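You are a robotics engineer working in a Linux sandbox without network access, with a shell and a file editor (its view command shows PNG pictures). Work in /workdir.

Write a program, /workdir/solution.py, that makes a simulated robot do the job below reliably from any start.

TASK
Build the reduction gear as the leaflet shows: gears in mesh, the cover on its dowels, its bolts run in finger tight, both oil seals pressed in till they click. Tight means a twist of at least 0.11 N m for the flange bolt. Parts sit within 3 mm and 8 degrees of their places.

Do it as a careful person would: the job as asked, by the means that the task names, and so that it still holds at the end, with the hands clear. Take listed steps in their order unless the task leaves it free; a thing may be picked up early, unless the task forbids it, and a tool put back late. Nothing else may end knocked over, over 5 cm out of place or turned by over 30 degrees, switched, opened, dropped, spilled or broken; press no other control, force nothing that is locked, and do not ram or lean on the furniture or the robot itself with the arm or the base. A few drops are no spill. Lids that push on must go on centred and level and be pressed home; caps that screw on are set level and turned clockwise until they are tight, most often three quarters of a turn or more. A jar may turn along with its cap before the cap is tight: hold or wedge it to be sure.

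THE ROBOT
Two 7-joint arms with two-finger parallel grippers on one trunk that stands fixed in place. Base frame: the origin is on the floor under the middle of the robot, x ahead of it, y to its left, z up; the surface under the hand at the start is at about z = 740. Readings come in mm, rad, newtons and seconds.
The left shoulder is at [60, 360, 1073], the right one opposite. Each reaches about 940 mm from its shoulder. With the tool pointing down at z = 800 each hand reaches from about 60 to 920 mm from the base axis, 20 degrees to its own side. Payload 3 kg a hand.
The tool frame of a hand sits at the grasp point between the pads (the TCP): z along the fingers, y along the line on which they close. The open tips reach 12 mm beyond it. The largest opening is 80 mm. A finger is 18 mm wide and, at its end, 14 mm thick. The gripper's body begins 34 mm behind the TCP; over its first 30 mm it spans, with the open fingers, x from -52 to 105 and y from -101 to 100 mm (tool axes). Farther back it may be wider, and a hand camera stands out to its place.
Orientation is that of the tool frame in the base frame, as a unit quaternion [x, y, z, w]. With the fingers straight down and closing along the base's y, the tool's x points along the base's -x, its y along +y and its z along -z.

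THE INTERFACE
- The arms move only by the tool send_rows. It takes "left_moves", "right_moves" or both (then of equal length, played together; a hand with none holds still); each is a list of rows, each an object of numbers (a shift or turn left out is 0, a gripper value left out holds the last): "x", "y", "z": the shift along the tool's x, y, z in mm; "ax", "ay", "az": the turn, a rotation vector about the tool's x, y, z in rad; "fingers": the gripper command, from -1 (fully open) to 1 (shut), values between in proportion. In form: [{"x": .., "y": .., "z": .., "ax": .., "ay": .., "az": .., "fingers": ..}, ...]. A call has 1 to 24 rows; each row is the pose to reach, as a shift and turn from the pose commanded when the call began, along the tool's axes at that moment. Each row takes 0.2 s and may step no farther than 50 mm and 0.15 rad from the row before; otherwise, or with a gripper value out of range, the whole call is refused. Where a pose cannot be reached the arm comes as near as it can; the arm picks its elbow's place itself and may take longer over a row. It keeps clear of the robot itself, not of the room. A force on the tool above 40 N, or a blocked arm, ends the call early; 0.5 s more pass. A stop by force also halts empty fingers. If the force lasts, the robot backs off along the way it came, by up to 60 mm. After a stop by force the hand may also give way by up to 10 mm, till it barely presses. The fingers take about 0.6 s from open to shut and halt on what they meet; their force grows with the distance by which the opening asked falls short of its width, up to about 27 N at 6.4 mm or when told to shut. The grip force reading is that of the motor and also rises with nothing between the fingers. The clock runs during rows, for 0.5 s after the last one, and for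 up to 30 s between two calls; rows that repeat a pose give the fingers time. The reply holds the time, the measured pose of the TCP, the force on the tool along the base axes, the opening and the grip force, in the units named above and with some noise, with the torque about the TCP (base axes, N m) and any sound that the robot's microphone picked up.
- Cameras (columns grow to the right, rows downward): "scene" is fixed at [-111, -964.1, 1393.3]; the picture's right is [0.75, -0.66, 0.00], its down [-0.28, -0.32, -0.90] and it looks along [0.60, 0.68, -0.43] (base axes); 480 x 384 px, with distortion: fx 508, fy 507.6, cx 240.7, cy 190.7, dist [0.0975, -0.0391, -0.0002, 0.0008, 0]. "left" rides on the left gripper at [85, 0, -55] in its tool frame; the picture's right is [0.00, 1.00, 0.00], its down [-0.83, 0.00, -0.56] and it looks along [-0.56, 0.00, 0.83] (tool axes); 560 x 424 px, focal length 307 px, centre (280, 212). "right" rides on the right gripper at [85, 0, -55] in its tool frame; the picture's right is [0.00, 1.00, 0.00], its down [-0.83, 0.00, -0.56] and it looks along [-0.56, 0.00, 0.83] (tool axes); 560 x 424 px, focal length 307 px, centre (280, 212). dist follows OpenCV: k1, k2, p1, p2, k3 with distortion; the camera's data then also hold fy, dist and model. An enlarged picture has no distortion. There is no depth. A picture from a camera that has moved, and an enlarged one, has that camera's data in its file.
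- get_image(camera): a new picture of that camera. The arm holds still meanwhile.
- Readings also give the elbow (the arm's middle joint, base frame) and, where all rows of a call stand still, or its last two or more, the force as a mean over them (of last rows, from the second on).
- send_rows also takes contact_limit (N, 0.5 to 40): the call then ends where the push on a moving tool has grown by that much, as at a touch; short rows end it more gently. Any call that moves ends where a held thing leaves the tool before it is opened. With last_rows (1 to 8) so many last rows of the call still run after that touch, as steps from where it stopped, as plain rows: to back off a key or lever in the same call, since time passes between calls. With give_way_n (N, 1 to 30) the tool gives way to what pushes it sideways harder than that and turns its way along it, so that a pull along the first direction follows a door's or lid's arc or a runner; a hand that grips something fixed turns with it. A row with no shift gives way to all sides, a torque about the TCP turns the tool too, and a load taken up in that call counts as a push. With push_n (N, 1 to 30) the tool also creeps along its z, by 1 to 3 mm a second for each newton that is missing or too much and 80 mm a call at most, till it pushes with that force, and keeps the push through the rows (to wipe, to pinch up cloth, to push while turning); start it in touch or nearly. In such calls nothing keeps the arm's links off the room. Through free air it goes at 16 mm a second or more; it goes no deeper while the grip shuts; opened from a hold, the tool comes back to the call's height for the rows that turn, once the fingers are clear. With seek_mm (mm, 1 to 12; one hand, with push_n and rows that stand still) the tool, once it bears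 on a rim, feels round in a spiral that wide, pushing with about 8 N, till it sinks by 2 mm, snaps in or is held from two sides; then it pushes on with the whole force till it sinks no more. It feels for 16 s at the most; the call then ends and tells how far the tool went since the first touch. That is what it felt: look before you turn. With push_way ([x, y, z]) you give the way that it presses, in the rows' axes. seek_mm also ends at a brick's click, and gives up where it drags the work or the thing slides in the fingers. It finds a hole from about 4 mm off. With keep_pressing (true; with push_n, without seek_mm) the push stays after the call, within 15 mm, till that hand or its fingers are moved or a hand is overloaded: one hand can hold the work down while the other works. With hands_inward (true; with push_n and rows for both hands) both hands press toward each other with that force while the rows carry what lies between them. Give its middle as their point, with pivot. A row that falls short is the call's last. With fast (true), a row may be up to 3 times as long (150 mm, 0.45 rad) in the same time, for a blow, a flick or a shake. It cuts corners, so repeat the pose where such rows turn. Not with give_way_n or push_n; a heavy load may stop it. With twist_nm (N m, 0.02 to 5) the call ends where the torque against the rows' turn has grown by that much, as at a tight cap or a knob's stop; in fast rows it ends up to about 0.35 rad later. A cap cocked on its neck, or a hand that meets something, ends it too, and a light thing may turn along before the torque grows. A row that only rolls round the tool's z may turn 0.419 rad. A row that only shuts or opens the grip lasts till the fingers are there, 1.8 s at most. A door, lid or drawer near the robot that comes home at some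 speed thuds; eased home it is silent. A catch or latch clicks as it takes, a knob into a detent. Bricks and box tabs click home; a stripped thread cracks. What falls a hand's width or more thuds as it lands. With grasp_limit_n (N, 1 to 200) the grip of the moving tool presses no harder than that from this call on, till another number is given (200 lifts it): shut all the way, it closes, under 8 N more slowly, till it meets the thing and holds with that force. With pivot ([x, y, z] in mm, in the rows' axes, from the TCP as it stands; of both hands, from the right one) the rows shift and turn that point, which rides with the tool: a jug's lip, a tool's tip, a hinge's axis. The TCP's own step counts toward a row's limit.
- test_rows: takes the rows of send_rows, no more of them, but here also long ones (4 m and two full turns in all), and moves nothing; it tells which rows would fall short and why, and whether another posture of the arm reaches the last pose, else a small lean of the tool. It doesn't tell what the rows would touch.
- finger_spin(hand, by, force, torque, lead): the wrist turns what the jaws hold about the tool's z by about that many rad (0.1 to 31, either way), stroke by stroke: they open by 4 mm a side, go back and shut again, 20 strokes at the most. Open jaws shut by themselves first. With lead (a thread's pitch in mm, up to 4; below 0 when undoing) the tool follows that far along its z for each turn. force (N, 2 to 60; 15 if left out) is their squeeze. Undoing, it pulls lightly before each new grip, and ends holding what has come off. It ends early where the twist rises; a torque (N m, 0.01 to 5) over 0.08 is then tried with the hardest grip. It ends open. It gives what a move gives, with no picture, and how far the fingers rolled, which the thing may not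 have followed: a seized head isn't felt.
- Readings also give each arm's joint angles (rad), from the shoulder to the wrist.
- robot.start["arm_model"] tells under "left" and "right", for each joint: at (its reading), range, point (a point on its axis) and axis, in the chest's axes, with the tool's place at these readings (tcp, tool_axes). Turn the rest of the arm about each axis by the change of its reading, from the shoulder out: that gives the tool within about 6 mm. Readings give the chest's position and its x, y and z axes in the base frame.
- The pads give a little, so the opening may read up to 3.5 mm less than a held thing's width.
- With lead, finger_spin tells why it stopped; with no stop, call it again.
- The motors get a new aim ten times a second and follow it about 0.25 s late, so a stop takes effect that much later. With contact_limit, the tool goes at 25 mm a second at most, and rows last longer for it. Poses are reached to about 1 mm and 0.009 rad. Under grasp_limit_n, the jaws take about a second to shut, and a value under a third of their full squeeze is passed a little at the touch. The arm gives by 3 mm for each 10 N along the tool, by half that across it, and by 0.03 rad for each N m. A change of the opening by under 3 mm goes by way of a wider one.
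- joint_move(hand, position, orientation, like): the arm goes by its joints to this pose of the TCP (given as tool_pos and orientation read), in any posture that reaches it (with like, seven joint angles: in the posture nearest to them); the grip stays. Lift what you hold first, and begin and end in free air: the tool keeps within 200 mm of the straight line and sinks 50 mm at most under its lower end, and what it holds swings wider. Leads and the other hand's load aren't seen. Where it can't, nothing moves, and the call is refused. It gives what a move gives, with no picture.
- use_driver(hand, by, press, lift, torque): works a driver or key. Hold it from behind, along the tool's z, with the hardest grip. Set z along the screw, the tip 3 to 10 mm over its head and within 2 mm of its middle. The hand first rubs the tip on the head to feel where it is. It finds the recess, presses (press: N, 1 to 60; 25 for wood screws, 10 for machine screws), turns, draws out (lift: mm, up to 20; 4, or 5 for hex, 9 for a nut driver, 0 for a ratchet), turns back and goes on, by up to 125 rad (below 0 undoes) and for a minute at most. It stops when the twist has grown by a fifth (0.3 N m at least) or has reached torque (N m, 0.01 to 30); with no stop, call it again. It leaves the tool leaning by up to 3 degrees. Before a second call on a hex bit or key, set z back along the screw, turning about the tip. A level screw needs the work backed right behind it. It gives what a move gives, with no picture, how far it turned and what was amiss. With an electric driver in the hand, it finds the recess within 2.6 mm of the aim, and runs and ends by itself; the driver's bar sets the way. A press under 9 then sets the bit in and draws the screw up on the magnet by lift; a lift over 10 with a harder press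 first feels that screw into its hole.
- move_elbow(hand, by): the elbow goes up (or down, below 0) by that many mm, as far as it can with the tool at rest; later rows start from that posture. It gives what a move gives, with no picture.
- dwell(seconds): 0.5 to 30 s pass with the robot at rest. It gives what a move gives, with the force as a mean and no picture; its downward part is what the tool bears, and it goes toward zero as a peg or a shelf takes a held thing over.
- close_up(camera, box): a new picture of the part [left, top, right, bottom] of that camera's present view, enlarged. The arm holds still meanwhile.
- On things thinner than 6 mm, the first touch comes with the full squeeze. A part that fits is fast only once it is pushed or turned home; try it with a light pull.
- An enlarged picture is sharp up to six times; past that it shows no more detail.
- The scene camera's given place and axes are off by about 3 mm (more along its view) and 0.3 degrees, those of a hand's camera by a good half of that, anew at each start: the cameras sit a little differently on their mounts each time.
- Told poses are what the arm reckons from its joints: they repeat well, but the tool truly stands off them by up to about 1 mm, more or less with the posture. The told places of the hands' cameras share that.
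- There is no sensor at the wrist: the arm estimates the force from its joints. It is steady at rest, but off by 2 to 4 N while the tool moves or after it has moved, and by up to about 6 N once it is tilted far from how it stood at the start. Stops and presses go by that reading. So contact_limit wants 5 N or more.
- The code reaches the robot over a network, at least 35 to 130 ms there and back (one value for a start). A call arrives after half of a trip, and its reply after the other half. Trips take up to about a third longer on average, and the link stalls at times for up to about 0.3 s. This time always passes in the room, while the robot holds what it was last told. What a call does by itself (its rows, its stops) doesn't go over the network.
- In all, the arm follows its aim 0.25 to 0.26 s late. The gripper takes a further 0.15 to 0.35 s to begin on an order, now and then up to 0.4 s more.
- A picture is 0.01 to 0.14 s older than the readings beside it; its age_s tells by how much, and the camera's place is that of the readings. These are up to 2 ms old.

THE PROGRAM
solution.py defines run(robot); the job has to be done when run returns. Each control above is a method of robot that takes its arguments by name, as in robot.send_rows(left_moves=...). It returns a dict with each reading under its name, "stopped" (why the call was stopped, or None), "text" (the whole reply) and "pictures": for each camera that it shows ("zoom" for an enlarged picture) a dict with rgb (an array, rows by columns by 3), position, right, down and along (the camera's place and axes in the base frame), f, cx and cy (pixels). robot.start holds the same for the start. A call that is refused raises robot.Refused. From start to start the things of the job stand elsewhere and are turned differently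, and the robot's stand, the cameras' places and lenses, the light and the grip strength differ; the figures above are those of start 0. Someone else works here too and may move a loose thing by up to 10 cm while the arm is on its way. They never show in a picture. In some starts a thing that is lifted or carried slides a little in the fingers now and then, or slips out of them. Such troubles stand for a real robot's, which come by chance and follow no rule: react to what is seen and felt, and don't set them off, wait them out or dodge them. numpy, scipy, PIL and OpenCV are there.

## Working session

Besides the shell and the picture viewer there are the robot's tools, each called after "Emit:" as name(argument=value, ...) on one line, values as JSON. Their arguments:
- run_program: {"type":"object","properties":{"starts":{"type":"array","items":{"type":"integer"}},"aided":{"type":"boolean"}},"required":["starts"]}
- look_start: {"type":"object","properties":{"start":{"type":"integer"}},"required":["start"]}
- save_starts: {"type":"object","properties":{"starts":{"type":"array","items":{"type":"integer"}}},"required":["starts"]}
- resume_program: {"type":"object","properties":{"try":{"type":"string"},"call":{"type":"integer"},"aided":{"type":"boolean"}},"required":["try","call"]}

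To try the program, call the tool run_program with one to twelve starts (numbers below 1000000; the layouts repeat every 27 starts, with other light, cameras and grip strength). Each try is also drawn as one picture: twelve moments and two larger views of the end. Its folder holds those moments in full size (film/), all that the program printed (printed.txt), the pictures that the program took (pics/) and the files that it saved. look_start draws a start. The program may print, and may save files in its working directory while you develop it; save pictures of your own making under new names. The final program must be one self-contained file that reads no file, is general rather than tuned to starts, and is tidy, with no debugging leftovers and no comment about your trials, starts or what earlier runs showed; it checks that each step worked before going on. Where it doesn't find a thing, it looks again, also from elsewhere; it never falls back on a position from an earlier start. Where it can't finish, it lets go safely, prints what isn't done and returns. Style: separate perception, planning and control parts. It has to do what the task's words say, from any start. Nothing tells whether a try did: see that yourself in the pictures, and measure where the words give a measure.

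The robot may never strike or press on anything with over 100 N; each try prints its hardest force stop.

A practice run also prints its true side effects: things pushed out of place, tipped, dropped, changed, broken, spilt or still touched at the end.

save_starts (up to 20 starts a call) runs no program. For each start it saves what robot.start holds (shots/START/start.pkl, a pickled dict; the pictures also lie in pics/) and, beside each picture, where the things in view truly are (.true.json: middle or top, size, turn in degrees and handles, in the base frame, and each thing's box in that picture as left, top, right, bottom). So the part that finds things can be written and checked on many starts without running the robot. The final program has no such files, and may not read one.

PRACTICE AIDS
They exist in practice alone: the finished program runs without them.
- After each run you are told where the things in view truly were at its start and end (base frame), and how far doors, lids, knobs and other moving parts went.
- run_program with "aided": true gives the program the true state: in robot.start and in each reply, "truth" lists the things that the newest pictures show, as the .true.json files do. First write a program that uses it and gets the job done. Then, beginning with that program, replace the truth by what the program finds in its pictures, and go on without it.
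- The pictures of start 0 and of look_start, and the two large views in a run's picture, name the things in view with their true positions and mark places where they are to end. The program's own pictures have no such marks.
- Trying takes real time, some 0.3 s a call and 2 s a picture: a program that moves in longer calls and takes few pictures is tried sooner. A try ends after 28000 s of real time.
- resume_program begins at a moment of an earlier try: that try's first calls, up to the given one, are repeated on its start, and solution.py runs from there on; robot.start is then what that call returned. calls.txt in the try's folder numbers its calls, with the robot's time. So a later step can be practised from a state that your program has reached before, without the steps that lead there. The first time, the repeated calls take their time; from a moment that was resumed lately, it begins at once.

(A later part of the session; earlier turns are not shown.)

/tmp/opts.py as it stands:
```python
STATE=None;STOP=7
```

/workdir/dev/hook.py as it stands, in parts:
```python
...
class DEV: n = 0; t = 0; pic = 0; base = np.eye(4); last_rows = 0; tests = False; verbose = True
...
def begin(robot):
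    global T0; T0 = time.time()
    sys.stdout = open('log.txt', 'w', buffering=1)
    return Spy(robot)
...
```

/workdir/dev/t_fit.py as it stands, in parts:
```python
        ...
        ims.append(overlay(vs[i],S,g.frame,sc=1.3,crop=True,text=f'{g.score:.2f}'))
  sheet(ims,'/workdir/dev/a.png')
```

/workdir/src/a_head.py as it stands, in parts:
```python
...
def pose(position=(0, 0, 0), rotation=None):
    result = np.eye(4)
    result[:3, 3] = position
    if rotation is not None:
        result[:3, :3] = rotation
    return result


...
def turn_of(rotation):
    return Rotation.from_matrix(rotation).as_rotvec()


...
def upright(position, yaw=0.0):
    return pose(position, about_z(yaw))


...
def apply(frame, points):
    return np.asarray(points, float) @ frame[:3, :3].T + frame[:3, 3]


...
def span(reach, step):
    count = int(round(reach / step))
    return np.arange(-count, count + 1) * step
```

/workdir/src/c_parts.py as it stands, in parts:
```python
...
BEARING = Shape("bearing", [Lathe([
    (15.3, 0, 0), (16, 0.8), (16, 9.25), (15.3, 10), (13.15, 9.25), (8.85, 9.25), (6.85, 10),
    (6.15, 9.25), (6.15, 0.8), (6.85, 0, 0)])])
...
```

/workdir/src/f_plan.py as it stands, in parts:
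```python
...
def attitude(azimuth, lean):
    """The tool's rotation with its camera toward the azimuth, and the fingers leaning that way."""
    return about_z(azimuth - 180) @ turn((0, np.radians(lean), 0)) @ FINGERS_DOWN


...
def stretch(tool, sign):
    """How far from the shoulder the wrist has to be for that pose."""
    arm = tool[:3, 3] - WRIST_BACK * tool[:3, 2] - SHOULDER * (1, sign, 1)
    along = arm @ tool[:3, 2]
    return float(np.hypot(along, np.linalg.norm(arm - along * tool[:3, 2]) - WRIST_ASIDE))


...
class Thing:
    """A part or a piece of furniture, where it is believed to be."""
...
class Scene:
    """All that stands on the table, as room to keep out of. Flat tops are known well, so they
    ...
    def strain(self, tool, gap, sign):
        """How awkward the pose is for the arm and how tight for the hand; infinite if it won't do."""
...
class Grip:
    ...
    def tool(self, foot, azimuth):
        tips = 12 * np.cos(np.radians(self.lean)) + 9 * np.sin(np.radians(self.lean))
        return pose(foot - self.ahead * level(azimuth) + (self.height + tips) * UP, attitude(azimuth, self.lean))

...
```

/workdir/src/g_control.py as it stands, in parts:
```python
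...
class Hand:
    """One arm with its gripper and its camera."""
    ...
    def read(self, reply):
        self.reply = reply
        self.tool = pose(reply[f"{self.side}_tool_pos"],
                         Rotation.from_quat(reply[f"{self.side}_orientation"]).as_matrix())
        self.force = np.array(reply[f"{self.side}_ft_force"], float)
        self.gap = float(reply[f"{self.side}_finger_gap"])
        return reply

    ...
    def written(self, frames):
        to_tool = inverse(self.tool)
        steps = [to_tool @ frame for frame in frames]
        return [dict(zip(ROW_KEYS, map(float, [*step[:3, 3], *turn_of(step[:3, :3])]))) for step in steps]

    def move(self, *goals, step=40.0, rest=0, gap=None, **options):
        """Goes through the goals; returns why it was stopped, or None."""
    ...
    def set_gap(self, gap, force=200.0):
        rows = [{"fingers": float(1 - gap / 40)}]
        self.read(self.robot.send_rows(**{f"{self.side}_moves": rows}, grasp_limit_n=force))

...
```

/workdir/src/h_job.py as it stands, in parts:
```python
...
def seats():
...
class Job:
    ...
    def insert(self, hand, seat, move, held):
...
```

```bash
cd /workdir; cat src/f_plan.py src/g_control.py
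```

```text
# ======================================================================================
# Planning
# ======================================================================================

LEFT, RIGHT = 1.0, -1.0
OPEN = 80.0
FINGERS_DOWN = np.diag([-1.0, 1.0, -1.0])
SHOULDER = np.array([60.0, 360.0, 1073.0])
WRIST_BACK, WRIST_ASIDE = 207.0, 88.0
EASY_REACH, FULL_REACH = 695.0, 714.0
BODY_BOXES = (((-22, -101, -100), (22, 101, -34)), ((-52, -20, -95), (-22, 20, -55)),
              ((62, -24, -80), (105, 24, -36)), ((22, -14, -105), (80, 14, -68)))
FLAT_ALLOWANCE = 4.0
TRAVEL_CLEARANCE = 14.0


def attitude(azimuth, lean):
    """The tool's rotation with its camera toward the azimuth, and the fingers leaning that way."""
    return about_z(azimuth - 180) @ turn((0, np.radians(lean), 0)) @ FINGERS_DOWN


def azimuth_of(tool, sign):
    """The azimuth as the wrist of that side (1 left, -1 right) is wound up for it."""
    return 60 * sign + wrap(heading(tool[:3, 1]) + 90 - 60 * sign)


def lean_of(tool):
    return float(np.degrees(np.arctan2(tool[2, 0], -tool[2, 2])))


def aimed_at(point, distance, azimuth, lean):
    """The tool pose whose camera has the point in the middle of its picture."""
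    rotation = attitude(azimuth, lean)
    return pose(point - rotation @ (CAMERA_MOUNT[:3, 3] + distance * CAMERA_MOUNT[:3, 2]), rotation)


def bearing_from_shoulder(point, sign):
    return heading(point - SHOULDER * (1, sign, 1))


def stretch(tool, sign):
    """How far from the shoulder the wrist has to be for that pose."""
    arm = tool[:3, 3] - WRIST_BACK * tool[:3, 2] - SHOULDER * (1, sign, 1)
    along = arm @ tool[:3, 2]
    return float(np.hypot(along, np.linalg.norm(arm - along * tool[:3, 2]) - WRIST_ASIDE))


def within_reach(tool, sign, reach=EASY_REACH + 10):
    """The pose, drawn toward the shoulder as far as the arm needs."""
    while stretch(tool, sign) > reach:
        tool = shifted(tool, -0.5 * level(bearing_from_shoulder(tool[:3, 3], sign)))
    return tool


def box_skin(low, high, step):
    axes = [np.linspace(a, b, int((b - a) / step) + 2) for a, b in zip(low, high)]
    points = np.stack(np.meshgrid(*axes), axis=-1).reshape(-1, 3)
    return points[((points == low) | (points == high))[:, :2].any(axis=1) | (points[:, 2] == high[2])]


@lru_cache(maxsize=None)
def hand_points(gap):
    return np.vstack([box_skin(*box, 3.5) for box in finger_boxes(gap)] + [box_skin(*box, 6.0) for box in BODY_BOXES])


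@lru_cache(maxsize=None)
def part_points(shape):
    return np.vstack([ring_edge(block.at, block.radius, z)[::3, :3] for block in shape.blocks for z in (0, block.top)])


@dataclass(eq=False)
class Thing:
    """A part or a piece of furniture, where it is believed to be."""
    kind: object
    frame: np.ndarray
    rack: object = None

    @property
    def foot(self):
        return self.frame[:3, 3]


class Scene:
    """All that stands on the table, as room to keep out of. Flat tops are known well, so they
    count as somewhat lower than they are."""

    def __init__(self, things):
        self.things, self.blocks = list(things), []
        for thing in self.things:
            frame = upright(thing.foot - FLAT_ALLOWANCE * isinstance(thing.kind, Furniture) * UP, yaw_of(thing.frame))
            self.blocks += [(block, inverse(frame), apply(frame, corners_of(*block.bounds))) for block in thing.kind.blocks]
        corners = np.array([corners for *_, corners in self.blocks]).reshape(-1, 8, 3)
        self.low, self.high = corners.min(axis=1), corners.max(axis=1)

    def clearance(self, points, enough):
        """The least distance of the points from anything, up to enough."""
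        low, high = points.min(axis=0) - enough, points.max(axis=0) + enough
        least = min(enough, points[:, 2].min() - TABLE + FLAT_ALLOWANCE)
        for index in np.flatnonzero((self.high > low).all(axis=1) & (self.low < high)[:, :2].all(axis=1)):
            block, to_block, _ = self.blocks[index]
            near = points[points[:, 2] < self.high[index, 2] + least]
            least = block.distance(apply(to_block, near)).min(initial=least)
        return float(least)

    def raised(self, tool, points, clearance):
        """The pose, lifted till the points, which ride with it, are that clear of everything."""
        while self.clearance(apply(tool, points), clearance) < clearance:
            tool = shifted(tool, 4 * UP)
        return tool

    def strain(self, tool, gap, sign):
        """How awkward the pose is for the arm and how tight for the hand; infinite if it won't do."""
        reach = stretch(tool, sign)
        swivel = sign * (azimuth_of(tool, sign) - bearing_from_shoulder(tool[:3, 3], sign))
        if reach > FULL_REACH or not -32 < swivel < 130:
            return np.inf
        room = self.clearance(apply(tool, hand_points(gap)), 7.0)
        if room < 1.0:
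            return np.inf
        return (7 - room) ** 2 + (max(reach - EASY_REACH, 0) / 4) ** 2 + ((swivel - 15) / 45) ** 2

    def route(self, start, goal, points, sign, floor):
        """Poses that lead up from start, over all that is in the way, and down to goal. On the way
        the points, which ride with the tool, stay above the height floor."""
        ends = np.array([(*tool[:2, 3], azimuth_of(tool, sign), lean_of(tool)) for tool in (start, goal)])
        count = int(np.abs((ends[1] - ends[0]) / (12, 12, 6, 6)).max()) + 2
        way = [pose((x, y, 0), attitude(azimuth, lean)) for x, y, azimuth, lean in np.linspace(*ends, count)]
        height = max(start[2, 3], goal[2, 3], floor - apply(way[0], points)[:, 2].min())
        for tool in way:
            height = self.raised(shifted(tool, height * UP), points[::2], TRAVEL_CLEARANCE)[2, 3]
        tops = [start, way[count // 2], goal] if abs(ends[1, 2] - ends[0, 2]) > 45 else [start, goal]
        return [within_reach(shifted(tool, (height - tool[2, 3]) * UP), sign, FULL_REACH) for tool in tops] + [goal]


@dataclass(frozen=True)
class Grip:
    """How the fingers hold an upright part: their lean, the height of their lowest point over the
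    part's foot, how far ahead of the TCP its axis is, and its width there. Flats or teeth ask for
    azimuths of phase plus a multiple of pitch, counted from the part's yaw."""
    lean: float
    height: float
    ahead: float
    width: float
    phase: float = 0.0
    pitch: float = 6.0

    def tool(self, foot, azimuth):
        tips = 12 * np.cos(np.radians(self.lean)) + 9 * np.sin(np.radians(self.lean))
        return pose(foot - self.ahead * level(azimuth) + (self.height + tips) * UP, attitude(azimuth, self.lean))

    def azimuths(self, yaw):
        return wrap(yaw + self.phase + np.arange(0, 359.9, self.pitch))

    @property
    def opening(self):
        return float(min(self.width + 9, OPEN))

    @property
    def loose(self):
        return self.width + 4.0


@dataclass
class Move:
    """A way to bring a part from one place to another: the arm, the grip and the two azimuths."""
    strain: float
    part: Thing
    sign: float
    grip: Grip
    pick: float
    place: float


def plan_move(things, parts, foot, yaws, grips):
    """The least awkward way to bring one of the parts' feet to foot, or None. yaws holds the yaws
    that it may have there and the cost of each, or is None where any will do."""
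    here, there = Scene(things), Scene(things + [Thing(parts[0].kind, upright(foot))])
    circle, best = span(180, 4), None
    for (rank, grip), sign in product(enumerate(grips), (LEFT, RIGHT)):
        if best is not None and best.strain < 3 * rank + 4:
            break
        picks = [(here.strain(grip.tool(part.foot, azimuth), grip.opening, sign), azimuth, part)
                 for part in parts for azimuth in grip.azimuths(yaw_of(part.frame))]
        picks = [pick for pick in picks if pick[0] < np.inf]
        strains = [min(there.strain(grip.tool(foot, azimuth), grip.loose + 2, sign), 1e4) for azimuth in circle if picks]
        for strain, pick, part in picks:
            places, costs = (circle, 0.0) if yaws is None else (wrap(pick + yaws[0] - yaw_of(part.frame)), yaws[1])
            totals = strain + np.interp(places, circle, strains) + costs + 3 * rank
            if totals.min() < (200 if best is None else best.strain):
                best = Move(totals.min(), part, sign, grip, pick, places[totals.argmin()])
    return best


def tool_to_set(held, place, azimuth, lean, yaw=None):
    """The tool pose that puts the held part's foot and axis where place has them: at about that
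    azimuth, or so that the part has the given yaw."""
    rotation = attitude(azimuth, lean)
    rotation = swing(rotation @ held[:3, 2], place[:3, 2]) @ rotation
    if yaw is not None:
        rotation = turn(place[:3, 2] * np.radians(wrap(yaw - heading(rotation @ held[:3, 0])))) @ rotation
    return pose(place[:3, 3] - rotation @ held[:3, 3], rotation)


# ======================================================================================
# Control
# ======================================================================================

ROW_KEYS = ("x", "y", "z", "ax", "ay", "az")
ROWS_A_CALL = 24
ROW_TURN_RAD = 0.13


class Trouble(Exception):
    """Something did not go as planned."""


class Hand:
    """One arm with its gripper and its camera."""

    def __init__(self, robot, side):
        self.robot, self.side = robot, side
        self.sign = 1.0 if side == "left" else -1.0
        self.correction, self.base = np.eye(4), None
        self.read(robot.start)

    def read(self, reply):
        self.reply = reply
        self.tool = pose(reply[f"{self.side}_tool_pos"],
                         Rotation.from_quat(reply[f"{self.side}_orientation"]).as_matrix())
        self.force = np.array(reply[f"{self.side}_ft_force"], float)
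        self.gap = float(reply[f"{self.side}_finger_gap"])
        return reply

    def rows_through(self, goals, step):
        """Rows that lead from the present pose through the goals in straight lines."""
        rows, last = [], self.tool
        for goal in goals:
            shift, twist = goal[:3, 3] - last[:3, 3], turn_of(goal[:3, :3] @ last[:3, :3].T)
            count = int(max(np.linalg.norm(shift) / step, np.linalg.norm(twist) / ROW_TURN_RAD)) + 1
            for share in np.arange(1, count + 1) / count:
                rows.append(pose(last[:3, 3] + share * shift, turn(share * twist) @ last[:3, :3]))
            last = goal
        return rows

    def written(self, frames):
        to_tool = inverse(self.tool)
        steps = [to_tool @ frame for frame in frames]
        return [dict(zip(ROW_KEYS, map(float, [*step[:3, 3], *turn_of(step[:3, :3])]))) for step in steps]

    def move(self, *goals, step=40.0, rest=0, gap=None, **options):
        """Goes through the goals; returns why it was stopped, or None."""
        frames = self.rows_through(goals, step) + [goals[-1]] * rest
        for first in range(0, len(frames), ROWS_A_CALL):
            rows = self.written(frames[first:first + ROWS_A_CALL])
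            if gap is not None:
                rows = [dict(row, fingers=float(1 - gap / 40)) for row in rows]
            reply = self.read(self.robot.send_rows(**{f"{self.side}_moves": rows}, **options))
            if reply["stopped"]:
                return reply["stopped"]
            if "out of reach" in reply["text"]:
                return "out of reach"
        return None

    def settle(self, goal):
        """Goes to the pose, and makes up for what the joints fall short."""
        for _ in range(3):
            if self.move(goal, rest=1):
                raise Trouble(f"the {self.side} hand met something")
            if np.linalg.norm(self.tool[:3, 3] - goal[:3, 3]) < 0.25:
                break

    def nudge(self, by, **options):
        return self.move(shifted(self.tool, by), **options)

    def set_gap(self, gap, force=200.0):
        rows = [{"fingers": float(1 - gap / 40)}]
        self.read(self.robot.send_rows(**{f"{self.side}_moves": rows}, grasp_limit_n=force))

    def look(self, points=None):
        """Takes a picture, enlarged to the points if there are any."""
        if points is None:
            picture = self.robot.get_image(camera=self.side)["pictures"][self.side]
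        else:
            local = apply(inverse(self.tool @ CAMERA_MOUNT @ self.correction), points)
            pixels = PICTURE_SIZE / 2 + PICTURE_FOCAL * local[:, :2] / np.maximum(local[:, 2:], 1.0)
            pixels = np.clip(pixels, 0, PICTURE_SIZE)
            low, high = pixels.min(axis=0), pixels.max(axis=0)
            half = np.clip(((high - low) / PICTURE_SIZE).max(), 1 / 5.95, 1.0) * PICTURE_SIZE / 2
            middle = np.clip((low + high) / 2, half, PICTURE_SIZE - half)
            box = [float(value) for value in (*(middle - half), *(middle + half))]
            picture = self.robot.close_up(camera=self.side, box=box)["pictures"]["zoom"]
        view = View(picture, self.correction, self.gap)
        self.tool = view.tool
        return view
```

```bash
cd /workdir; cat src/h_job.py; for f in dev/hook.py dev/x_run.py dev/go.sh dev/build.sh dev/last.sh dev/lib.py dev/t_plan.py dev/mont.py; do echo "#### $f"; cat $f; done
```

```text
# ======================================================================================
# The job
# ======================================================================================

@dataclass
class Seat:
    """A part's place in the gear, and how it gets there. The heights are those of the part's foot
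    over the base's face: at home, where the hand lets go, and where it first meets its seat."""
    name: str
    shape: Shape
    at: tuple
    home: float
    release: float
    entry: float
    grips: tuple
    guide: str = None
    mate: str = None


def seats():
    floor = -POCKET_DEPTH
    ring = tuple(Grip(lean, 4, 0, 32) for lean in (15, 22))
    pin = tuple(Grip(lean, 14, -2, 8) for lean in (18, 30))
    long = tuple(Grip(lean, 62, 0, 12) for lean in (16, 24))
    short = tuple(Grip(lean, 41, -2, 12) for lean in (16, 24))
    return [
        *[Seat(f"lower {axis} bearing", BEARING, AXES[axis], floor, -3, 0, ring) for axis in ("middle", "output", "input")],
        *[Seat(f"{hole} dowel", DOWEL, at, -12, -10, 0, pin) for hole, at in DOWEL_HOLES.items()],
        Seat("short pinion shaft", SHORT_PINION, AXES["middle"], floor, floor + 1, floor + 10, short, "lower middle bearing"),
        Seat("output shaft", OUTPUT_SHAFT, AXES["output"], floor, floor + 1, floor + 10, long, "lower output bearing"),
    ]


class Job:
    def __init__(self, robot):
        self.hands = {LEFT: Hand(robot, "left"), RIGHT: Hand(robot, "right")}
        self.things, self.base = [], None
        self.fitted = {}

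    # ---- getting about

    def travel(self, hand, goal, gap=None, load=None):
        """Goes over everything to the goal, or to where the hand is just clear above it."""
        scene, points = Scene(self.things), hand_points(round(max(hand.gap, gap or 0)))
        if load is not None:
            points = np.vstack([points, load])
        arrival = points if gap is None else hand_points(round(gap))
        goal = within_reach(scene.raised(goal, arrival, 8), hand.sign, FULL_REACH)
        far = load is None and apart(hand.tool[:3, 3], goal[:3, 3]) > 90
        way = scene.route(hand.tool, goal, points, hand.sign, TABLE + (105 if far else 25))
        if hand.move(*way, gap=gap, rest=1, step=45 if load is None else 30):
            raise Trouble(f"the {hand.side} hand was stopped on its way")

    def park(self, hand):
        rest = pose((500, 390 * hand.sign, TABLE + 230), attitude(20 * hand.sign, 12))
        if apart(hand.tool[:3, 3], rest[:3, 3]) > 20:
            self.travel(hand, rest)

    def call_on(self, sign):
        self.park(self.hands[-sign])
        return self.hands[sign]

    # ---- looking round

    def sweep(self, hand):
        views = []
        for x, y, lean in ((640, 370, 34), (850, 370, 42), (850, 110, 42), (640, 110, 34)):
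            self.travel(hand, aimed_at(np.array([x, y * hand.sign, TABLE]), 305, 0, lean), OPEN)
            views.append(hand.look())
        return views

    def calibrate(self, hand, base):
        views = []
        for azimuth, lean, distance, aside in ((-40, 34, 190, 0), (0, 30, 240, -85), (0, 15, 240, 85), (45, 15, 195, 0), (110, 5, 200, 25)):
            middle = base[:3, 3] + (0, aside * hand.sign, 0)
            self.travel(hand, within_reach(aimed_at(middle, distance, azimuth * hand.sign, lean), hand.sign))
            views.append(hand.look(box_points(BASE, base, 8)))
        result = calibrate(views, base)
        if result is None:
            raise Trouble(f"the {hand.side} camera does not make out the base")
        hand.correction, hand.base = result

    def survey(self):
        views = []
        for hand in self.hands.values():
            hand.move(pose((540, 330 * hand.sign, TABLE + 270), attitude(90 * hand.sign, 10)))
        for sign in self.hands:
            hand = self.call_on(sign)
            own = self.sweep(hand)
            self.calibrate(hand, find_base(own))
            for view in own:
                view.camera = view.told @ hand.correction
            views += own
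        self.base = upright(np.mean([hand.base[:3, 3] for hand in self.hands.values()], axis=0), yaw_of(hand.base))
        self.things = [Thing(MOUNT, self.base), Thing(FIXTURE, self.base @ pose((0, -5, -BASE_HEIGHT)))]
        leaflet = find_leaflet(views, self.base)
        if leaflet is not None:
            self.things.append(Thing(LEAFLET, leaflet))
        self.take_stock(views)

    def take_stock(self, views):
        """Brings the places of the loose things up to date with what the views show."""
        for rack, frame in find_racks(views).items():
            known = next((thing for thing in self.things if thing.kind is rack), None)
            if known is None:
                self.things += [Thing(rack, frame)] + [Thing(shape, frame @ pose((0, y, RACK_FLOOR)), rack) for shape, y in rack.slots]
            elif any(view.covers(frame[:3, 3], rack.blocks[0].half[1]) for view in views):
                change = frame @ inverse(known.frame)
                for thing in self.things:
                    if rack in (thing.kind, thing.rack):
                        thing.frame = change @ thing.frame
        found = [Thing(shape, fit.frame) for shape in (BEARING, GEAR, SEAL, SLEEVE) for fit in spot(views, shape)]
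        cover = None if "cover" in self.fitted else find_cover(views)
        if cover is not None:
            found.append(Thing(COVER, cover))
        for shape in (BEARING, GEAR, SEAL, SLEEVE, COVER):
            for thing in self.loose(shape):
                again = any(other.kind is shape and apart(other.foot, thing.foot) < shape.radius for other in found)
                if again or any(view.covers(thing.foot, shape.radius + 8) for view in views):
                    self.things.remove(thing)
        self.things += found

    # ---- fetching

    def loose(self, shape):
        return [thing for thing in self.things if thing.kind is shape and thing not in self.fitted.values()]

    def plan(self, seat, parts):
        move = plan_move(self.things, parts, apply(self.base, (*seat.at, seat.release)), self.yaws_for(seat), seat.grips)
        if move is None:
            raise Trouble(f"no arm can bring the {seat.name} to its place")
        return move

    def yaws_for(self, seat):
        return None

    def inspect(self, hand, part, move):
        """Looks straight down on the part and corrects its pose; tells whether it is there."""
        rotation = attitude(move.pick, move.grip.lean)
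        eye = part.foot + (part.kind.height + 120 + 2 * max(part.kind.radius - 30, 0)) * UP
        self.travel(hand, pose(eye - rotation @ CAMERA_MOUNT[:3, 3], rotation), OPEN)
        view = hand.look(box_points(part.kind, part.frame, 9))
        fit = fit_standing([view], part.kind, upright(part.foot, yaw_of(part.frame)), 8, 1.5 if part.rack else 0.2)
        if fit.score > 0.35:
            part.frame = fit.frame
        return fit.score > 0.35

    def pick(self, hand, part, move):
        """Takes the part; returns its pose in the tool's frame."""
        grip = move.grip
        axis = apply(part.frame, UP * (grip.height + 6)) * (1, 1, 0) + part.foot[2] * UP
        tool = grip.tool(axis, move.pick)
        self.travel(hand, shifted(tool, (part.kind.height - grip.height + 3) * UP), grip.opening)
        if hand.move(shifted(tool, 0.2 * UP), contact_limit=8, rest=1):
            raise Trouble(f"the fingers met something beside the {part.kind.name}")
        hand.settle(tool)
        held = inverse(hand.tool) @ part.frame
        hand.set_gap(0)
        if not -4.5 < hand.gap - grip.width < 2:
            raise Trouble(f"the fingers did not close on the {part.kind.name}")
        self.things.remove(part)
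        hand.nudge((32 if part.rack else 12) * UP, step=12)
        return shifted(held, (0, -apply(held, UP * (grip.height + 6))[1], 0))

    # ---- fitting

    def target(self, hand, seat, others):
        """Looks at the seat; returns the pose that the part has at its entry."""
        nominal = hand.base @ pose((*seat.at, seat.entry))
        if seat.guide is None:
            view = hand.look(apply(hand.base, ring_edge(seat.at, 48, 0)[::20, :3]))
            fit = refine([view], BASE, hand.base, Belief(hand.base, (1, 1, 0.2), (0.05, 0.05, 0.1), np.array([*seat.at, 0])), others)
            return fit.frame @ pose((*seat.at, seat.entry)) if fit.score > 0.3 else nominal
        guide = self.fitted[seat.guide]
        frame = hand.base @ inverse(self.base) @ guide.frame
        view = hand.look(box_points(guide.kind, frame, 4))
        fit = refine([view], guide.kind, frame, Belief(frame, (1, 1, 0.2), (0.3, 0.3, 0.01)), others)
        return upright((*fit.frame[:2, 3], nominal[2, 3])) if fit.score > 0.3 else nominal

    def insert(self, hand, seat, move, held):
        grip, shape = move.grip, seat.shape
        load = apply(held, part_points(shape))
        above = hand.base @ pose((*seat.at, seat.entry + 25))
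        self.travel(hand, tool_to_set(held, above, move.place, grip.lean), load=load)
        for attempt in range(3):
            view = hand.look(box_points(shape, hand.tool @ held, 5))
            fit = fit_held(view, shape, held, grip.height + 5)
            held = fit.frame
            entry = self.target(hand, seat, [(shape, hand.tool @ held)])
            tool = tool_to_set(held, entry, move.place, grip.lean)
            hand.settle(shifted(tool, 2 * UP))
            depth = seat.entry - seat.release
            hand.nudge(-(depth + 2) * UP, contact_limit=6, rest=1)
            if tool[2, 3] - hand.tool[2, 3] > depth - 1.0:
                break
            hand.move(shifted(tool, 25 * UP), rest=1)
        else:
            raise Trouble(f"the {shape.name} does not go in")
        hand.set_gap(grip.loose)
        hand.nudge((shape.height - grip.height + 12) * UP, step=15, gap=grip.loose)
        return yaw_of(tool @ held)

    def verify(self, hand, seat, yaw):
        frame = hand.base @ upright((*seat.at, seat.home), yaw)
        view = hand.look(box_points(seat.shape, frame, 4))
        guesses = [shifted(frame, rise * UP) for rise in np.arange(-4, 10, 1.0)]
        fit = best_fit([view], seat.shape, guesses, 1, Belief(frame, (0.2, 0.2, 5), (2, 2, 5 if seat.shape.period else 0.01)))
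        self.fitted[seat.name] = Thing(seat.shape, self.base @ upright((*seat.at, seat.home), yaw_of(fit.frame)))
        self.things.append(self.fitted[seat.name])

    def mount(self, seat):
        for attempt in range(3):
            move = self.plan(seat, self.loose(seat.shape))
            hand, part = self.call_on(move.sign), move.part
            if self.inspect(hand, part, move):
                break
            self.take_stock(self.sweep(hand))
        move = self.plan(seat, [part])
        hand = self.call_on(move.sign)
        held = self.pick(hand, part, move)
        self.verify(hand, seat, self.insert(hand, seat, move, held))
#### dev/hook.py


# ---------------- development hook (not part of the final program) ----------------
import sys, pickle, os, time, traceback, io
from PIL import Image
np.set_printoptions(precision=2, suppress=True, linewidth=170)
class DEV: n = 0; t = 0; pic = 0; base = np.eye(4); last_rows = 0; tests = False; verbose = True
class Spy:
    def __init__(s, robot):
        s._r = robot; s.Refused = robot.Refused; s.start = robot.start; DEV.t = robot.start['time_s']
    def __getattr__(s, name):
        f = getattr(s._r, name)
        def call(**kw):
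            rep = f(**kw); DEV.n += 1; DEV.t = rep.get('time_s', DEV.t)
            if name == 'send_rows': DEV.last_rows = DEV.n
            extra = [l for l in rep['text'].split('\n') if l and not l.startswith(('left_', 'right_', 'chest', 'time_s')) and 'joints allow' not in l]
            if name not in ('close_up', 'get_image') and (rep.get('stopped') or extra) and (name != 'test_rows' or DEV.tests):
                print(f'    [{DEV.n} {name} t={DEV.t}]', rep.get('stopped'), ' | '.join(extra)[:330])
            return rep
        return call
def keep(view, name):
    pickle.dump({k: v for k, v in dict(view.__dict__, _slopes={}, _maps={}).items() if k not in ('tones', 'free_pixels')}, open(name + '.pkl', 'wb'))
def rel(frame):
    f = inverse(DEV.base) @ frame
    return f'{f[:3,3]} yaw {yaw_of(f):.1f} tilt {np.degrees(f[:2,2])}'
def draw(view, shape, frame, others, name):
    im = np.clip(255 * (view.rgb / 255.) ** .8, 0, 255).astype(np.uint8)
    P, D = visible_edges(view, shape, frame, others)
    if len(P):
        o = apply(frame, P); u = view.project(o); off, su = view.nearest_edges(u, view.normals(o, D @ frame[:3, :3].T), 2)
        for p, s in zip(u, su * np.exp(-(off / 2) ** 2)): cv2.circle(im, tuple(int(a) for a in np.round(p * 16)), 12, (0, 255, 0) if s > .4 else (255, 0, 0), -1, cv2.LINE_AA, 4)
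    Image.fromarray(im).save(name + '.jpg', quality=88)
_depth = [0]
def _logged(f, kind):
    def g(views, shape, *a, **k):
        _depth[0] += 1
        try: fit = f(views, shape, *a, **k)
        finally: _depth[0] -= 1
        if _depth[0] == 0 and shape is not BASE or (_depth[0] == 0 and DEV.base[2, 3]):
            view = views if kind == 'held' else views[-1]
            frame = view.tool @ fit.frame if kind == 'held' else fit.frame
            others = k.get('others', next((x for x in a if isinstance(x, list) and x and isinstance(x[0], tuple)), ()))
            name = f'v{DEV.n:04d}_{DEV.pic}'; DEV.pic += 1
            draw(view, shape, frame, others, name); keep(view, name)
            if kind == 'held':
                d = view.tool @ a[0]; az = view.tool[:3, 1]; A = np.array([np.cross(az, UP), az, UP]); p = UP * a[1]
                print(f'  {name} held {shape.name} {fit.score:.2f} moved {A @ (apply(frame, p) - apply(d, p))} turned {np.degrees(A @ turn_of(frame[:3,:3] @ d[:3,:3].T))} gap {view.gap}')
            else: print(f'  {name} {kind} {shape.name} {fit.score:.2f} {rel(frame)}')
        return fit
    return g
refine, best_fit, fit_standing, fit_held = _logged(refine, 'refine'), _logged(best_fit, 'best'), _logged(fit_standing, 'standing'), _logged(fit_held, 'held')
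_move, _gap, _plan = Hand.move, Hand.set_gap, plan_move
def _m(self, *goals, **k):
    r = _move(self, *goals, **k)
    e = self.tool[:3, 3] - goals[-1][:3, 3]
    if DEV.verbose and (set(k) - {'step', 'rest', 'gap'} or r or np.linalg.norm(e) > 4):
        print(f'  {DEV.n} move {self.side} z {self.tool[2,3]-DEV.base[2,3]:.1f} err {e} F {self.force} T {self.reply[self.side+"_torque"]} gap {self.gap}', {a: b for a, b in k.items() if a not in ('step', 'rest', 'gap')})
    return r
def _g(self, gap, *a, **k):
    p = self.tool[:3, 3].copy(); _gap(self, gap, *a, **k)
    if DEV.verbose: print(f'  {DEV.n} gap {gap} -> {self.gap} gf {self.reply[self.side+"_gripper_force"]} F {self.force} shift {self.tool[:3,3]-p}')
Hand.move, Hand.set_gap = _m, _g
KINDS = {k.name: k for k in list(globals().values()) if isinstance(k, (Shape, Furniture))}
class Pk(pickle.Pickler):
    def persistent_id(s, o): return o.name if isinstance(o, (Shape, Furniture)) else None
class Unpk(pickle.Unpickler):
    def persistent_load(s, name): return KINDS[name]
def dump(job, name):
    hand = job.hands[LEFT]; hand.read(hand.robot.dwell(seconds=0.5))
    things = job.things
    st = dict(n=DEV.n, things=[dict(t.__dict__) for t in things], fitted={k: things.index(t) for k, t in job.fitted.items() if t in things}, base=job.base,
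              hands={s: (h.correction, h.base) for s, h in job.hands.items()})
    with open(name + '.state', 'wb') as f: Pk(f).dump(st)
    print('STATE', name, 'call', DEV.n, 't', DEV.t, 'wall', round(time.time() - T0))
def restore(job, path):
    st = Unpk(open(path, 'rb')).load(); DEV.n = st['n']
    job.things = [Thing(**t) for t in st['things']]; job.fitted = {k: job.things[i] for k, i in st['fitted'].items()}
    job.base = DEV.base = st['base']
    for s, h in job.hands.items(): h.correction, h.base = st['hands'][s]
def begin(robot):
    global T0; T0 = time.time()
    sys.stdout = open('log.txt', 'w', buffering=1)
    return Spy(robot)
_pick = Job.pick
def _p(self, hand, part, move, *a, **k):
    DEV.base = hand.base
    print(f'  plan {hand.side} strain {move.strain:.1f} lean {move.grip.lean} pick {move.pick:.0f} place {move.place:.0f}')
    return _pick(self, hand, part, move, *a, **k)
Job.pick = _p
#### dev/x_run.py
def run(robot):
    robot = begin(robot); job = Job(robot)
    try:
        if STATE: restore(job, STATE)
        else:
            job.survey(); DEV.base = job.base
            for h in job.hands.values(): print(h.side, h.correction[:3, 3], turn_of(h.correction[:3, :3]) * 1000, h.base[:3, 3], round(yaw_of(h.base), 2))
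            print('; '.join(f'{t.kind.name} {t.foot[0]:.0f},{t.foot[1]:.0f},{yaw_of(t.frame):.0f}' for t in job.things))
            dump(job, 's00')
        for i, seat in enumerate(seats()):
            if seat.name in job.fitted: continue
            if i >= STOP: break
            print('==', seat.name); job.mount(seat); dump(job, f's{i+1:02d}')
    except Exception: traceback.print_exc(file=sys.stdout)
#### dev/go.sh
#!/bin/bash
# go.sh STATE STOP [experiment]
cd /workdir; if [ "$1" = "-" ]; then S=None; else S="'/workdir/runs/$1.state'"; fi
echo "STATE=$S;STOP=$2" > /tmp/opts.py; dev/build.sh /tmp/opts.py ${3:-dev/x_run.py}
#### dev/build.sh
#!/bin/bash
# build.sh [experiment.py]
cd /workdir
if [ -z "$1" ]; then cat src/[a-y]_*.py > solution.py; else cat src/[a-y]_*.py dev/hook.py "$@" > solution.py; fi
python -c "import ast;ast.parse(open('solution.py').read())" && wc -l solution.py
#### dev/last.sh
#!/bin/bash
cd /workdir; d=$(ls -d runs/* | tail -1); [ -n "$2" ] && d=$(ls -d runs/$2* | tail -1); echo $d; cut -c1-${1:-260} $d/log.txt
#### dev/lib.py
import sys,glob,pickle,json,os
_src=''.join(open(f).read() for f in sorted(glob.glob('/workdir/src/[a-y]_*.py')))
exec(compile(_src,'all','exec'))
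from PIL import Image
np.set_printoptions(precision=2,suppress=True,linewidth=170)
def corr(dl):
    dl=np.array(dl,float);return pose(dl[:3],turn(-dl[3:]/1000))
ML=corr([-0.91,-1.57,0.8,-0.11,-0.92,3.06]);MR=corr([-1.01,-0.2,-0.12,-0.43,-1.48,3.71])
def loadpic(f):
    if f.endswith('.pkl'): return pickle.load(open(f,'rb'))
    d=json.load(open(f[:-4]+'.json'));d['rgb']=np.array(Image.open(f).convert('RGB'));return d
def overlay(view,shape,frame,others=(),sc=1.0,crop=False,text=None):
    im=np.clip(255*(view.rgb/255.)**.8,0,255).astype(np.uint8)
    im=cv2.resize(im,None,fx=sc,fy=sc,interpolation=cv2.INTER_CUBIC)
    P,D=visible_edges(view,shape,frame,others)
    if len(P):
        o=apply(frame,P);u=view.project(o);off,su=view.nearest_edges(u,view.normals(o,D@frame[:3,:3].T),2)
        u=(u+.5)*sc-.5
        for p,s in zip(u,su*np.exp(-(off/2)**2)): cv2.circle(im,tuple(int(a) for a in np.round(p*16)),12,(0,255,0) if s>.4 else (255,0,0),-1,cv2.LINE_AA,4)
        if crop:
            a=np.maximum(u.min(0)-20,0).astype(int);b=(u.max(0)+20).astype(int);im=im[a[1]:b[1],a[0]:b[0]].copy()
    if text: cv2.putText(im,text,(3,13),0,0.45,(255,255,0),1)
    return im
def sheet(ims,out,W=1900):
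    rows=[[]];w=0
    for i in ims:
        if w+i.shape[1]>W and rows[-1]: rows.append([]);w=0
        rows[-1].append(i);w+=i.shape[1]
    H=[max(i.shape[0] for i in r) for r in rows];M=np.zeros((sum(H),max(sum(i.shape[1] for i in r) for r in rows),3),np.uint8);y=0
    for r,h in zip(rows,H):
        x=0
        for i in r: M[y:y+i.shape[0],x:x+i.shape[1]]=i;x+=i.shape[1]
        y+=h
    Image.fromarray(M).save(out)
def loadview(f,M=None):
    v=View.__new__(View);v.__dict__=pickle.load(open(f,'rb'))
    if M is not None: v.camera=v.told@M
    return v
def label(im,t):
    im=im.copy();cv2.putText(im,t,(3,13),0,0.45,(255,255,0),1);return im
def truth(st): return json.load(open(f'/workdir/shots/{st}/pics/000_scene.true.json'))['things']
#### dev/t_plan.py
from lib import *
import time
B=upright((790,0,764));D=5
def at(xy,h): return apply(B,(*xy,h))
fixed=[Thing(FIXTURE,upright((790,-5,740))),Thing(MOUNT,B),Thing(LEAFLET,upright((885,50,740)))]
def report(name,things,shape,foot,grips,signs=(1,-1)):
    sc=Scene(fixed+things+[Thing(shape,upright(foot))])
    for g in grips:
        for s in signs:
            r=[(a,sc.strain(g.tool(foot,a),g.loose+6,s)) for a in span(150,10)]
            r=[f'{a:.0f}:{c:.0f}' for a,c in r if c<1e3]
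            print(name,'L' if s>0 else 'R',g.lean,g.height,g.ahead,' '.join(r))
T=[]
def put(S,xy,h): T.append(Thing(S,upright(at(xy,h))))
A=AXES
put(BEARING,A['output'],-D);put(BEARING,A['input'],-D)
t=time.time();report('bearing mid',T,BEARING,at(A['middle'],-D+2),[Grip(15,4,-2,32)]);print(time.time()-t)
put(BEARING,A['middle'],-D)
for k in DOWEL_HOLES: report('dowel '+k,T,DOWEL,at(DOWEL_HOLES[k],-10),[Grip(l,14,0,8) for l in (15,25)],(-1,));put(DOWEL,DOWEL_HOLES[k],-12)
report('out',T,OUTPUT_SHAFT,at(A['output'],-D),[Grip(15,62,0,12)],(1,));put(OUTPUT_SHAFT,A['output'],-D)
report('short',T,SHORT_PINION,at(A['middle'],-D),[Grip(15,40,0,12)],(1,));put(SHORT_PINION,A['middle'],-D)
for up in (0,7): report(f'gear1+{up}',T,GEAR,at(A['output'],-D+12.5+up),[Grip(l,2,u,55.6) for l,u in ((32,6),(38,5),(44,5))])
put(GEAR,A['output'],-D+12.5)
report('gear2',T,GEAR,at(A['middle'],-D+27.5+3),[Grip(l,2,u,55.6) for l,u in ((20,0),(32,4))],(1,));put(GEAR,A['middle'],-D+27.5)
report('sleeve',T,SLEEVE,at(A['output'],-D+27.5+15),[Grip(l,3,0,17.8) for l in (20,35)],(-1,));put(SLEEVE,A['output'],-D+27.5)
report('long',T,LONG_PINION,at(A['input'],-D),[Grip(15,62,0,12)],(1,));put(LONG_PINION,A['input'],-D)
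report('upper mid',T,BEARING,at(A['middle'],-D+42.5),[Grip(15,2,-2,32)],(1,));put(BEARING,A['middle'],-D+42.5)
for k in ('output','input'): report('upper '+k,T,BEARING,at(A[k],-D+42.5+2),[Grip(15,2,-2,32)],(1,));put(BEARING,A[k],-D+42.5)
report('cover',T,COVER,at((0,0),0),[Grip(l,h,0,26) for l,h in ((15,55),(20,55),(20,61))],(-1,));put(COVER,(0,0),0)
for k in BOLT_HOLES: report('bolt '+k,T,BOLT,at(BOLT_HOLES[k],-3),[Grip(l,61,0,13) for l in (0,6,12,18)])
for k in ('output','input'): report('seal '+k,T,SEAL,at(A[k],58),[Grip(l,3,-2,26) for l in (15,25)],(-1,))
#### dev/mont.py
import sys,numpy as np,cv2,glob,os
from PIL import Image
# usage: mont.py out cols scale files...
out,cols,scale=sys.argv[1],int(sys.argv[2]),float(sys.argv[3])
ims=[]
for f in sys.argv[4:]:
    rot=f.endswith('@');f=f.rstrip('@')
    im=np.array(Image.open(f).convert('RGB'))
    if rot: im=im[::-1,::-1].copy()
    im=cv2.resize(im,None,fx=scale,fy=scale,interpolation=cv2.INTER_AREA if scale<1 else cv2.INTER_CUBIC)
    cv2.putText(im,os.path.basename(f)[:-4],(4,14),0,0.5,(255,255,0),1);ims.append(im)
H=max(i.shape[0] for i in ims);W=max(i.shape[1] for i in ims)
rows=(len(ims)+cols-1)//cols
M=np.zeros((rows*H,cols*W,3),np.uint8)
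for k,i in enumerate(ims): M[k//cols*H:k//cols*H+i.shape[0],k%cols*W:k%cols*W+i.shape[1]]=i
Image.fromarray(M).save(out)
```

View /workdir/start0/pics/000_scene.png

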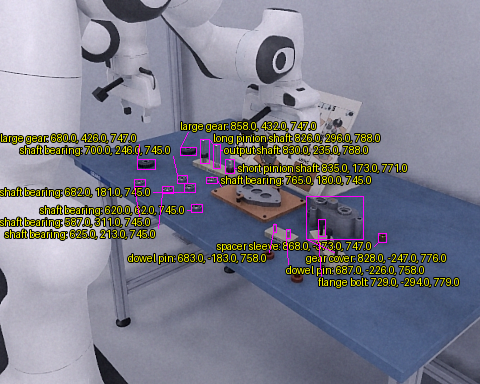

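```bash
cd /workdir; dev/last.sh; ls runs/012_start0 runs/012_start0/film | head -60; cat > /tmp/l.py <<'E'
import json
for st in range(20):
    T=json.load(open(f'/workdir/shots/{st}/pics/000_scene.true.json'))['things']
    if st==0: print(T[0]); print(set(t['name'] for t in T))
    d={}
    for t in T:
        p=t.get('middle') or t.get('top')
        d.setdefault(t['name'],[]).append(f"{p[0]:.0f},{p[1]:.0f}")
    print(st,' | '.join(k.split()[0][:3]+k.split()[-1][:4]+' '+' '.join(v) for k,v in sorted(d.items())))
E
python /tmp/l.py
```

```text
runs/012_start0
  v0040_0 best cover 0.80 [ 830.27 -240.79  740.84] yaw 2.5 tilt [-0.02 -0.01]
left [-0.85 -1.8   0.1 ] [-0.29  0.26 -0.6 ] [789.52  -0.04 764.38] 0.0
right [-0.75 -0.06 -0.34] [ 2.34  0.51 -0.01] [788.81   1.2  763.87] 0.06
base and its clamps 789,1,0; fixture 789,-4,0; leaflet 916,81,-3; bolt rack 705,-334,-30; bolt 729,-293,-30; bolt 705,-334,-30; bolt 681,-376,-30; dowel rack 685,-202,6; dowel 683,-181,6; dowel 687,-224,6; shaft rack 830,235,3; long pinion shaft 827,297,3; out
STATE s00 call 41 t 77.9 wall 87
== lower middle bearing
  v0043_1 standing bearing 0.88 [-165.67  213.88  -24.03] yaw -0.1 tilt [ 0.03 -0.03]
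  plan right strain 22.2 lean 15 pick 30 place 12
  45 move right z -5.6 err [0.02 0.51 0.08] F [0.  0.7 1.1] T [-0.1, 0.25, 0.03] gap 41.0 {'contact_limit': 8}
  49 gap 0 -> 0.0 gf 16.0 F [0.3 0.6 0.4] shift [ 0.1 -1.1 -0.2]
Traceback (most recent call last):
  File "solution.py", line 1442, in run
    print('==', seat.name); job.mount(seat); dump(job, f's{i+1:02d}')
                            ~~~~~~~~~^^^^^^
  File "solution.py", line 1338, in mount
    held = self.pick(hand, part, move)
  File "solution.py", line 1427, in _p
    return _pick(self, hand, part, move, *a, **k)
  File "solution.py", line 1278, in pick
    raise Trouble(f"the fingers did not close on the {part.kind.name}")
<run_path>.Trouble: the fingers did not close on the bearing
runs/012_start0:
calls.txt
film
film.png
log.txt
pics
printed.txt
s00.state
solution.py
v0040_0.jpg
v0040_0.pkl
v0043_1.jpg
v0043_1.pkl

runs/012_start0/film:
00_0s.png
01_6s.png
02_19s.png
03_25s.png
04_30s.png
05_42s.png
06_47s.png
07_62s.png
08_68s.png
09_78s.png
10_90s.png
11_92s.png
{'name': 'shaft bearing', 'centre': [620.0, 62.0, 745.0], 'size': [32.0, 32.0, 10.0], 'yaw': -61.0, 'tilt': 0, 'foot_top_z': [740.0, 750.0], 'box': [191, 204, 202, 212]}
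{'dowel pin', 'output shaft', 'short pinion shaft', 'flange bolt', 'long pinion shaft', 'gear cover', 'spacer sleeve', 'large gear', 'shaft bearing'}Traceback (most recent call last):
  File "/tmp/l.py", line 8, in <module>
    d.setdefault(t['name'],[]).append(f"{p[0]:.0f},{p[1]:.0f}")
                                         ~^^^
TypeError: 'NoneType' object is not subscriptable
```

```bash
cd /workdir; sed -i "s/t.get('middle') or t.get('top')/t['centre']/" /tmp/l.py; python /tmp/l.py | cut -c1-330 | head -14
```

```text
{'name': 'shaft bearing', 'centre': [620.0, 62.0, 745.0], 'size': [32.0, 32.0, 10.0], 'yaw': -61.0, 'tilt': 0, 'foot_top_z': [740.0, 750.0], 'box': [191, 204, 202, 212]}
{'output shaft', 'flange bolt', 'shaft bearing', 'dowel pin', 'long pinion shaft', 'spacer sleeve', 'gear cover', 'large gear', 'short pinion shaft'}
0 dowpin 683,-183 687,-226 | flabolt 729,-294 | geacove 828,-247 | largear 680,426 858,432 | lonshaf 826,296 | outshaf 830,235 | shabear 620,62 682,181 765,180 700,246 587,311 625,213 | shoshaf 835,173 | spaslee 868,-373
1 dowpin 627,-69 632,-113 | flabolt 724,-323 | geacove 869,-271 | largear 709,403 929,427 | lonshaf 791,318 | outshaf 801,257 | shabear 621,152 727,171 570,205 705,247 631,303 704,328 | shoshaf 810,196 | spaslee 706,-260
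2 dowpin 671,-176 646,-212 | flabolt 690,-326 | geacove 842,-253 | largear 682,397 797,398 | lonshaf 798,313 | outshaf 820,255 | shabear 671,158 650,100 594,199 669,250 615,285 688,316 | shoshaf 842,197 | spaslee 827,-424
3 dowpin 620,-170 618,-214 | flabolt 739,-335 | geacove 865,-270 | largear 629,426 838,421 | lonshaf 813,286 | outshaf 811,224 | shabear 630,64 672,134 658,253 636,200 592,275 704,324 | shoshaf 809,162 | spaslee 855,-424
4 dowpin 579,-129 589,-172 | flabolt 703,-266 | geacove 844,-243 | largear 669,371 875,444 | lonshaf 796,303 | outshaf 814,244 | shabear 632,142 615,84 640,212 707,175 618,301 699,235 | shoshaf 832,185 | spaslee 873,-370
5 dowpin 626,-134 606,-173 | flabolt 676,-296 | geacove 865,-247 | largear 613,405 904,415 | lonshaf 817,317 | outshaf 808,256 | shabear 666,92 697,162 582,94 644,172 586,312 685,234 | shoshaf 799,195 | spaslee 825,-401
6 dowpin 681,-181 701,-220 | flabolt 735,-315 | geacove 842,-264 | largear 625,389 832,442 | lonshaf 807,315 | outshaf 826,256 | shabear 609,153 630,95 707,153 691,225 569,217 725,299 | shoshaf 845,197 | spaslee 874,-410
7 dowpin 694,-157 686,-200 | flabolt 782,-241 | geacove 888,-251 | largear 688,437 845,421 | lonshaf 883,289 | outshaf 853,235 | shabear 582,28 666,120 671,186 604,120 673,342 603,293 | shoshaf 824,180 | spaslee 691,-304
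8 dowpin 574,-99 588,-141 | flabolt 730,-216 | geacove 881,-250 | largear 694,431 876,415 | lonshaf 856,292 | outshaf 845,231 | shabear 637,181 624,115 579,235 731,243 670,336 754,175 | shoshaf 835,170 | spaslee 744,-411
9 dowpin 654,-89 670,-130 | flabolt 742,-190 | geacove 876,-256 | largear 705,438 921,385 | lonshaf 843,315 | outshaf 838,253 | shabear 645,170 743,175 573,114 718,236 614,249 685,293 | shoshaf 832,192 | spaslee 735,-378
10 dowpin 632,-179 609,-217 | flabolt 713,-308 | geacove 846,-269 | largear 605,382 688,412 | lonshaf 839,312 | outshaf 842,250 | shabear 600,128 597,41 622,212 760,157 683,177 751,246 | shoshaf 845,188 | spaslee 766,-319
11 dowpin 597,-75 622,-111 | flabolt 734,-339 | geacove 852,-238 | largear 595,369 914,343 | lonshaf 785,285 | outshaf 784,223 | shabear 673,119 639,32 634,211 856,219 574,188 714,193 | shoshaf 783,161 | spaslee 725,-255
```

```bash
cd /workdir; cat >> dev/lib.py <<'E'
KINDS = {k.name: k for k in list(globals().values()) if isinstance(k, (Shape, Furniture))}
class Unpk(pickle.Unpickler):
    def persistent_load(s, name): return KINDS[name]
def loadstate(name):
    st = Unpk(open(f'/workdir/runs/{name}.state', 'rb')).load()
    st['things'] = [Thing(**t) for t in st['things']]; st['fitted'] = {k: st['things'][i] for k, i in st['fitted'].items()}
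    return st
E
cat > /tmp/t.py <<'E'
import sys;sys.path.insert(0,'/workdir/dev')
from lib import *
st=loadstate('012_start0/s00');T=st['things'];seat=seats()[0]
foot=apply(st['base'],(*seat.at,seat.release))
there=Scene(T+[Thing(BEARING,upright(foot))]);here=Scene(T)
for g in seat.grips:
  for s in (1,-1):
    print(g.lean,s,[f'{a:.0f}:{there.strain(g.tool(foot,a),g.loose+2,s):.0f}/{stretch(g.tool(foot,a),s):.0f}' for a in span(60,15)])
for p in T:
    if p.kind is BEARING: print(p.foot,[f'{a:.0f}:{here.strain(seat.grips[0].tool(p.foot,a),41,1):.0f}' for a in span(60,15)])
E
python /tmp/t.py
```

```text
15 1 ['-60:inf/692', '-45:17/687', '-30:16/684', '-15:16/685', '0:16/689', '15:16/696', '30:23/705', '45:inf/716', '60:inf/729']
15 -1 ['-60:inf/730', '-45:inf/717', '-30:24/706', '-15:16/696', '0:16/690', '15:16/686', '30:16/685', '45:17/687', '60:inf/693']
22 1 ['-60:inf/678', '-45:16/671', '-30:16/668', '-15:16/669', '0:16/674', '15:16/683', '30:17/696', '45:35/712', '60:inf/730']
22 -1 ['-60:inf/731', '-45:37/713', '-30:17/696', '-15:16/683', '0:16/674', '15:16/669', '30:16/668', '45:16/671', '60:inf/678']
[700.   243.41 740.  ] ['-60:inf', '-45:inf', '-30:7', '-15:6', '0:6', '15:6', '30:7', '45:7', '60:8']
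[681.   177.41 740.  ] ['-60:inf', '-45:7', '-30:7', '-15:6', '0:6', '15:6', '30:7', '45:7', '60:8']
[766.   180.57 740.  ] ['-60:inf', '-45:inf', '-30:7', '-15:6', '0:6', '15:6', '30:inf', '45:inf', '60:inf']
[623.   214.57 740.  ] ['-60:inf', '-45:7', '-30:7', '-15:6', '0:6', '15:6', '30:7', '45:7', '60:8']
[619.    61.57 740.  ] ['-60:7', '-45:7', '-30:6', '-15:6', '0:6', '15:7', '30:7', '45:8', '60:9']
[586.   315.57 740.  ] ['-60:inf', '-45:inf', '-30:7', '-15:7', '0:6', '15:6', '30:6', '45:7', '60:7']
```

```bash
cd /workdir; sed -n 41,52p runs/012_start0/calls.txt | cut -c1-400; dev/last.sh 260 011 | tail -12
```

```text
41 77.9 s dwell
42 83.9 s send_rows
43 84.0 s close_up
44 86.4 s send_rows
45 87.7 s send_rows
46 88.8 s send_rows
47 89.8 s send_rows
48 90.8 s send_rows
49 92.2 s send_rows
  v0059_4 best bearing 0.70 [ 0.35  0.06 -4.73] yaw -12.3 tilt [ 0.32 -0.01]
STATE s01 call 60 t 104.7 wall 105
== lower output bearing
  61 move right z 207.5 err [-1.1  1.3  1.7] F [-0.9  2.2  0.1] T [-0.33, -0.1, 0.01] gap 80.0 {}
  v0063_5 standing bearing 0.01 [-20.72 175.57 -24.2 ] yaw 0.0 tilt [ 0. -0.]
Traceback (most recent call last):
  File "solution.py", line 1407, in run
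    print('==', seat.name); job.mount(seat); dump(job, f's{i+1:02d}')
                            ~~~~~~~~~^^^^^^
  File "solution.py", line 1301, in mount
    raise Trouble(f"the {part.kind.name} is not where it was")
<run_path>.Trouble: the bearing is not where it was
```

```bash
cd /workdir; cat > dev/x_lag.py <<'E'
def run(robot):
    robot = begin(robot); DEV.tests = True; DEV.verbose = False
    h = Hand(robot, 'right')
    def zero(n=1):
        h.read(robot.send_rows(right_moves=[{'x': 0.0}] * n))
    for goal in [pose((700, -250, 900), attitude(-20, 15)), pose((700, -250, 850), attitude(-20, 15)), pose((620, 200, 860), attitude(30, 15)), pose((620, 200, 830), attitude(30, 15))]:
        h.move(goal); print('move ', h.tool[:3, 3] - goal[:3, 3], h.force)
        for k in range(3): zero(); print(' zero', h.tool[:3, 3] - goal[:3, 3], np.degrees(turn_of(h.tool[:3,:3] @ goal[:3,:3].T)), h.force)
        h.set_gap(40); print(' gap ', h.tool[:3, 3] - goal[:3, 3], h.force)
        for k in range(3): h.move(goal, rest=1); print(' goto', h.tool[:3, 3] - goal[:3, 3], np.degrees(turn_of(h.tool[:3,:3] @ goal[:3,:3].T)), h.force)
        h.set_gap(60); print(' gap ', h.tool[:3, 3] - goal[:3, 3], h.force)
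    for g in (pose((620, 200, 830), attitude(120, 15)), pose((700, 200, 830), attitude(30, 15))):
        r = robot.test_rows(right_moves=h.written([g])); print({k: v for k, v in r.items() if not k.startswith(('left', 'right', 'chest'))})
E
dev/go.sh - 0 dev/x_lag.py
```

```text
1442 solution.py
```

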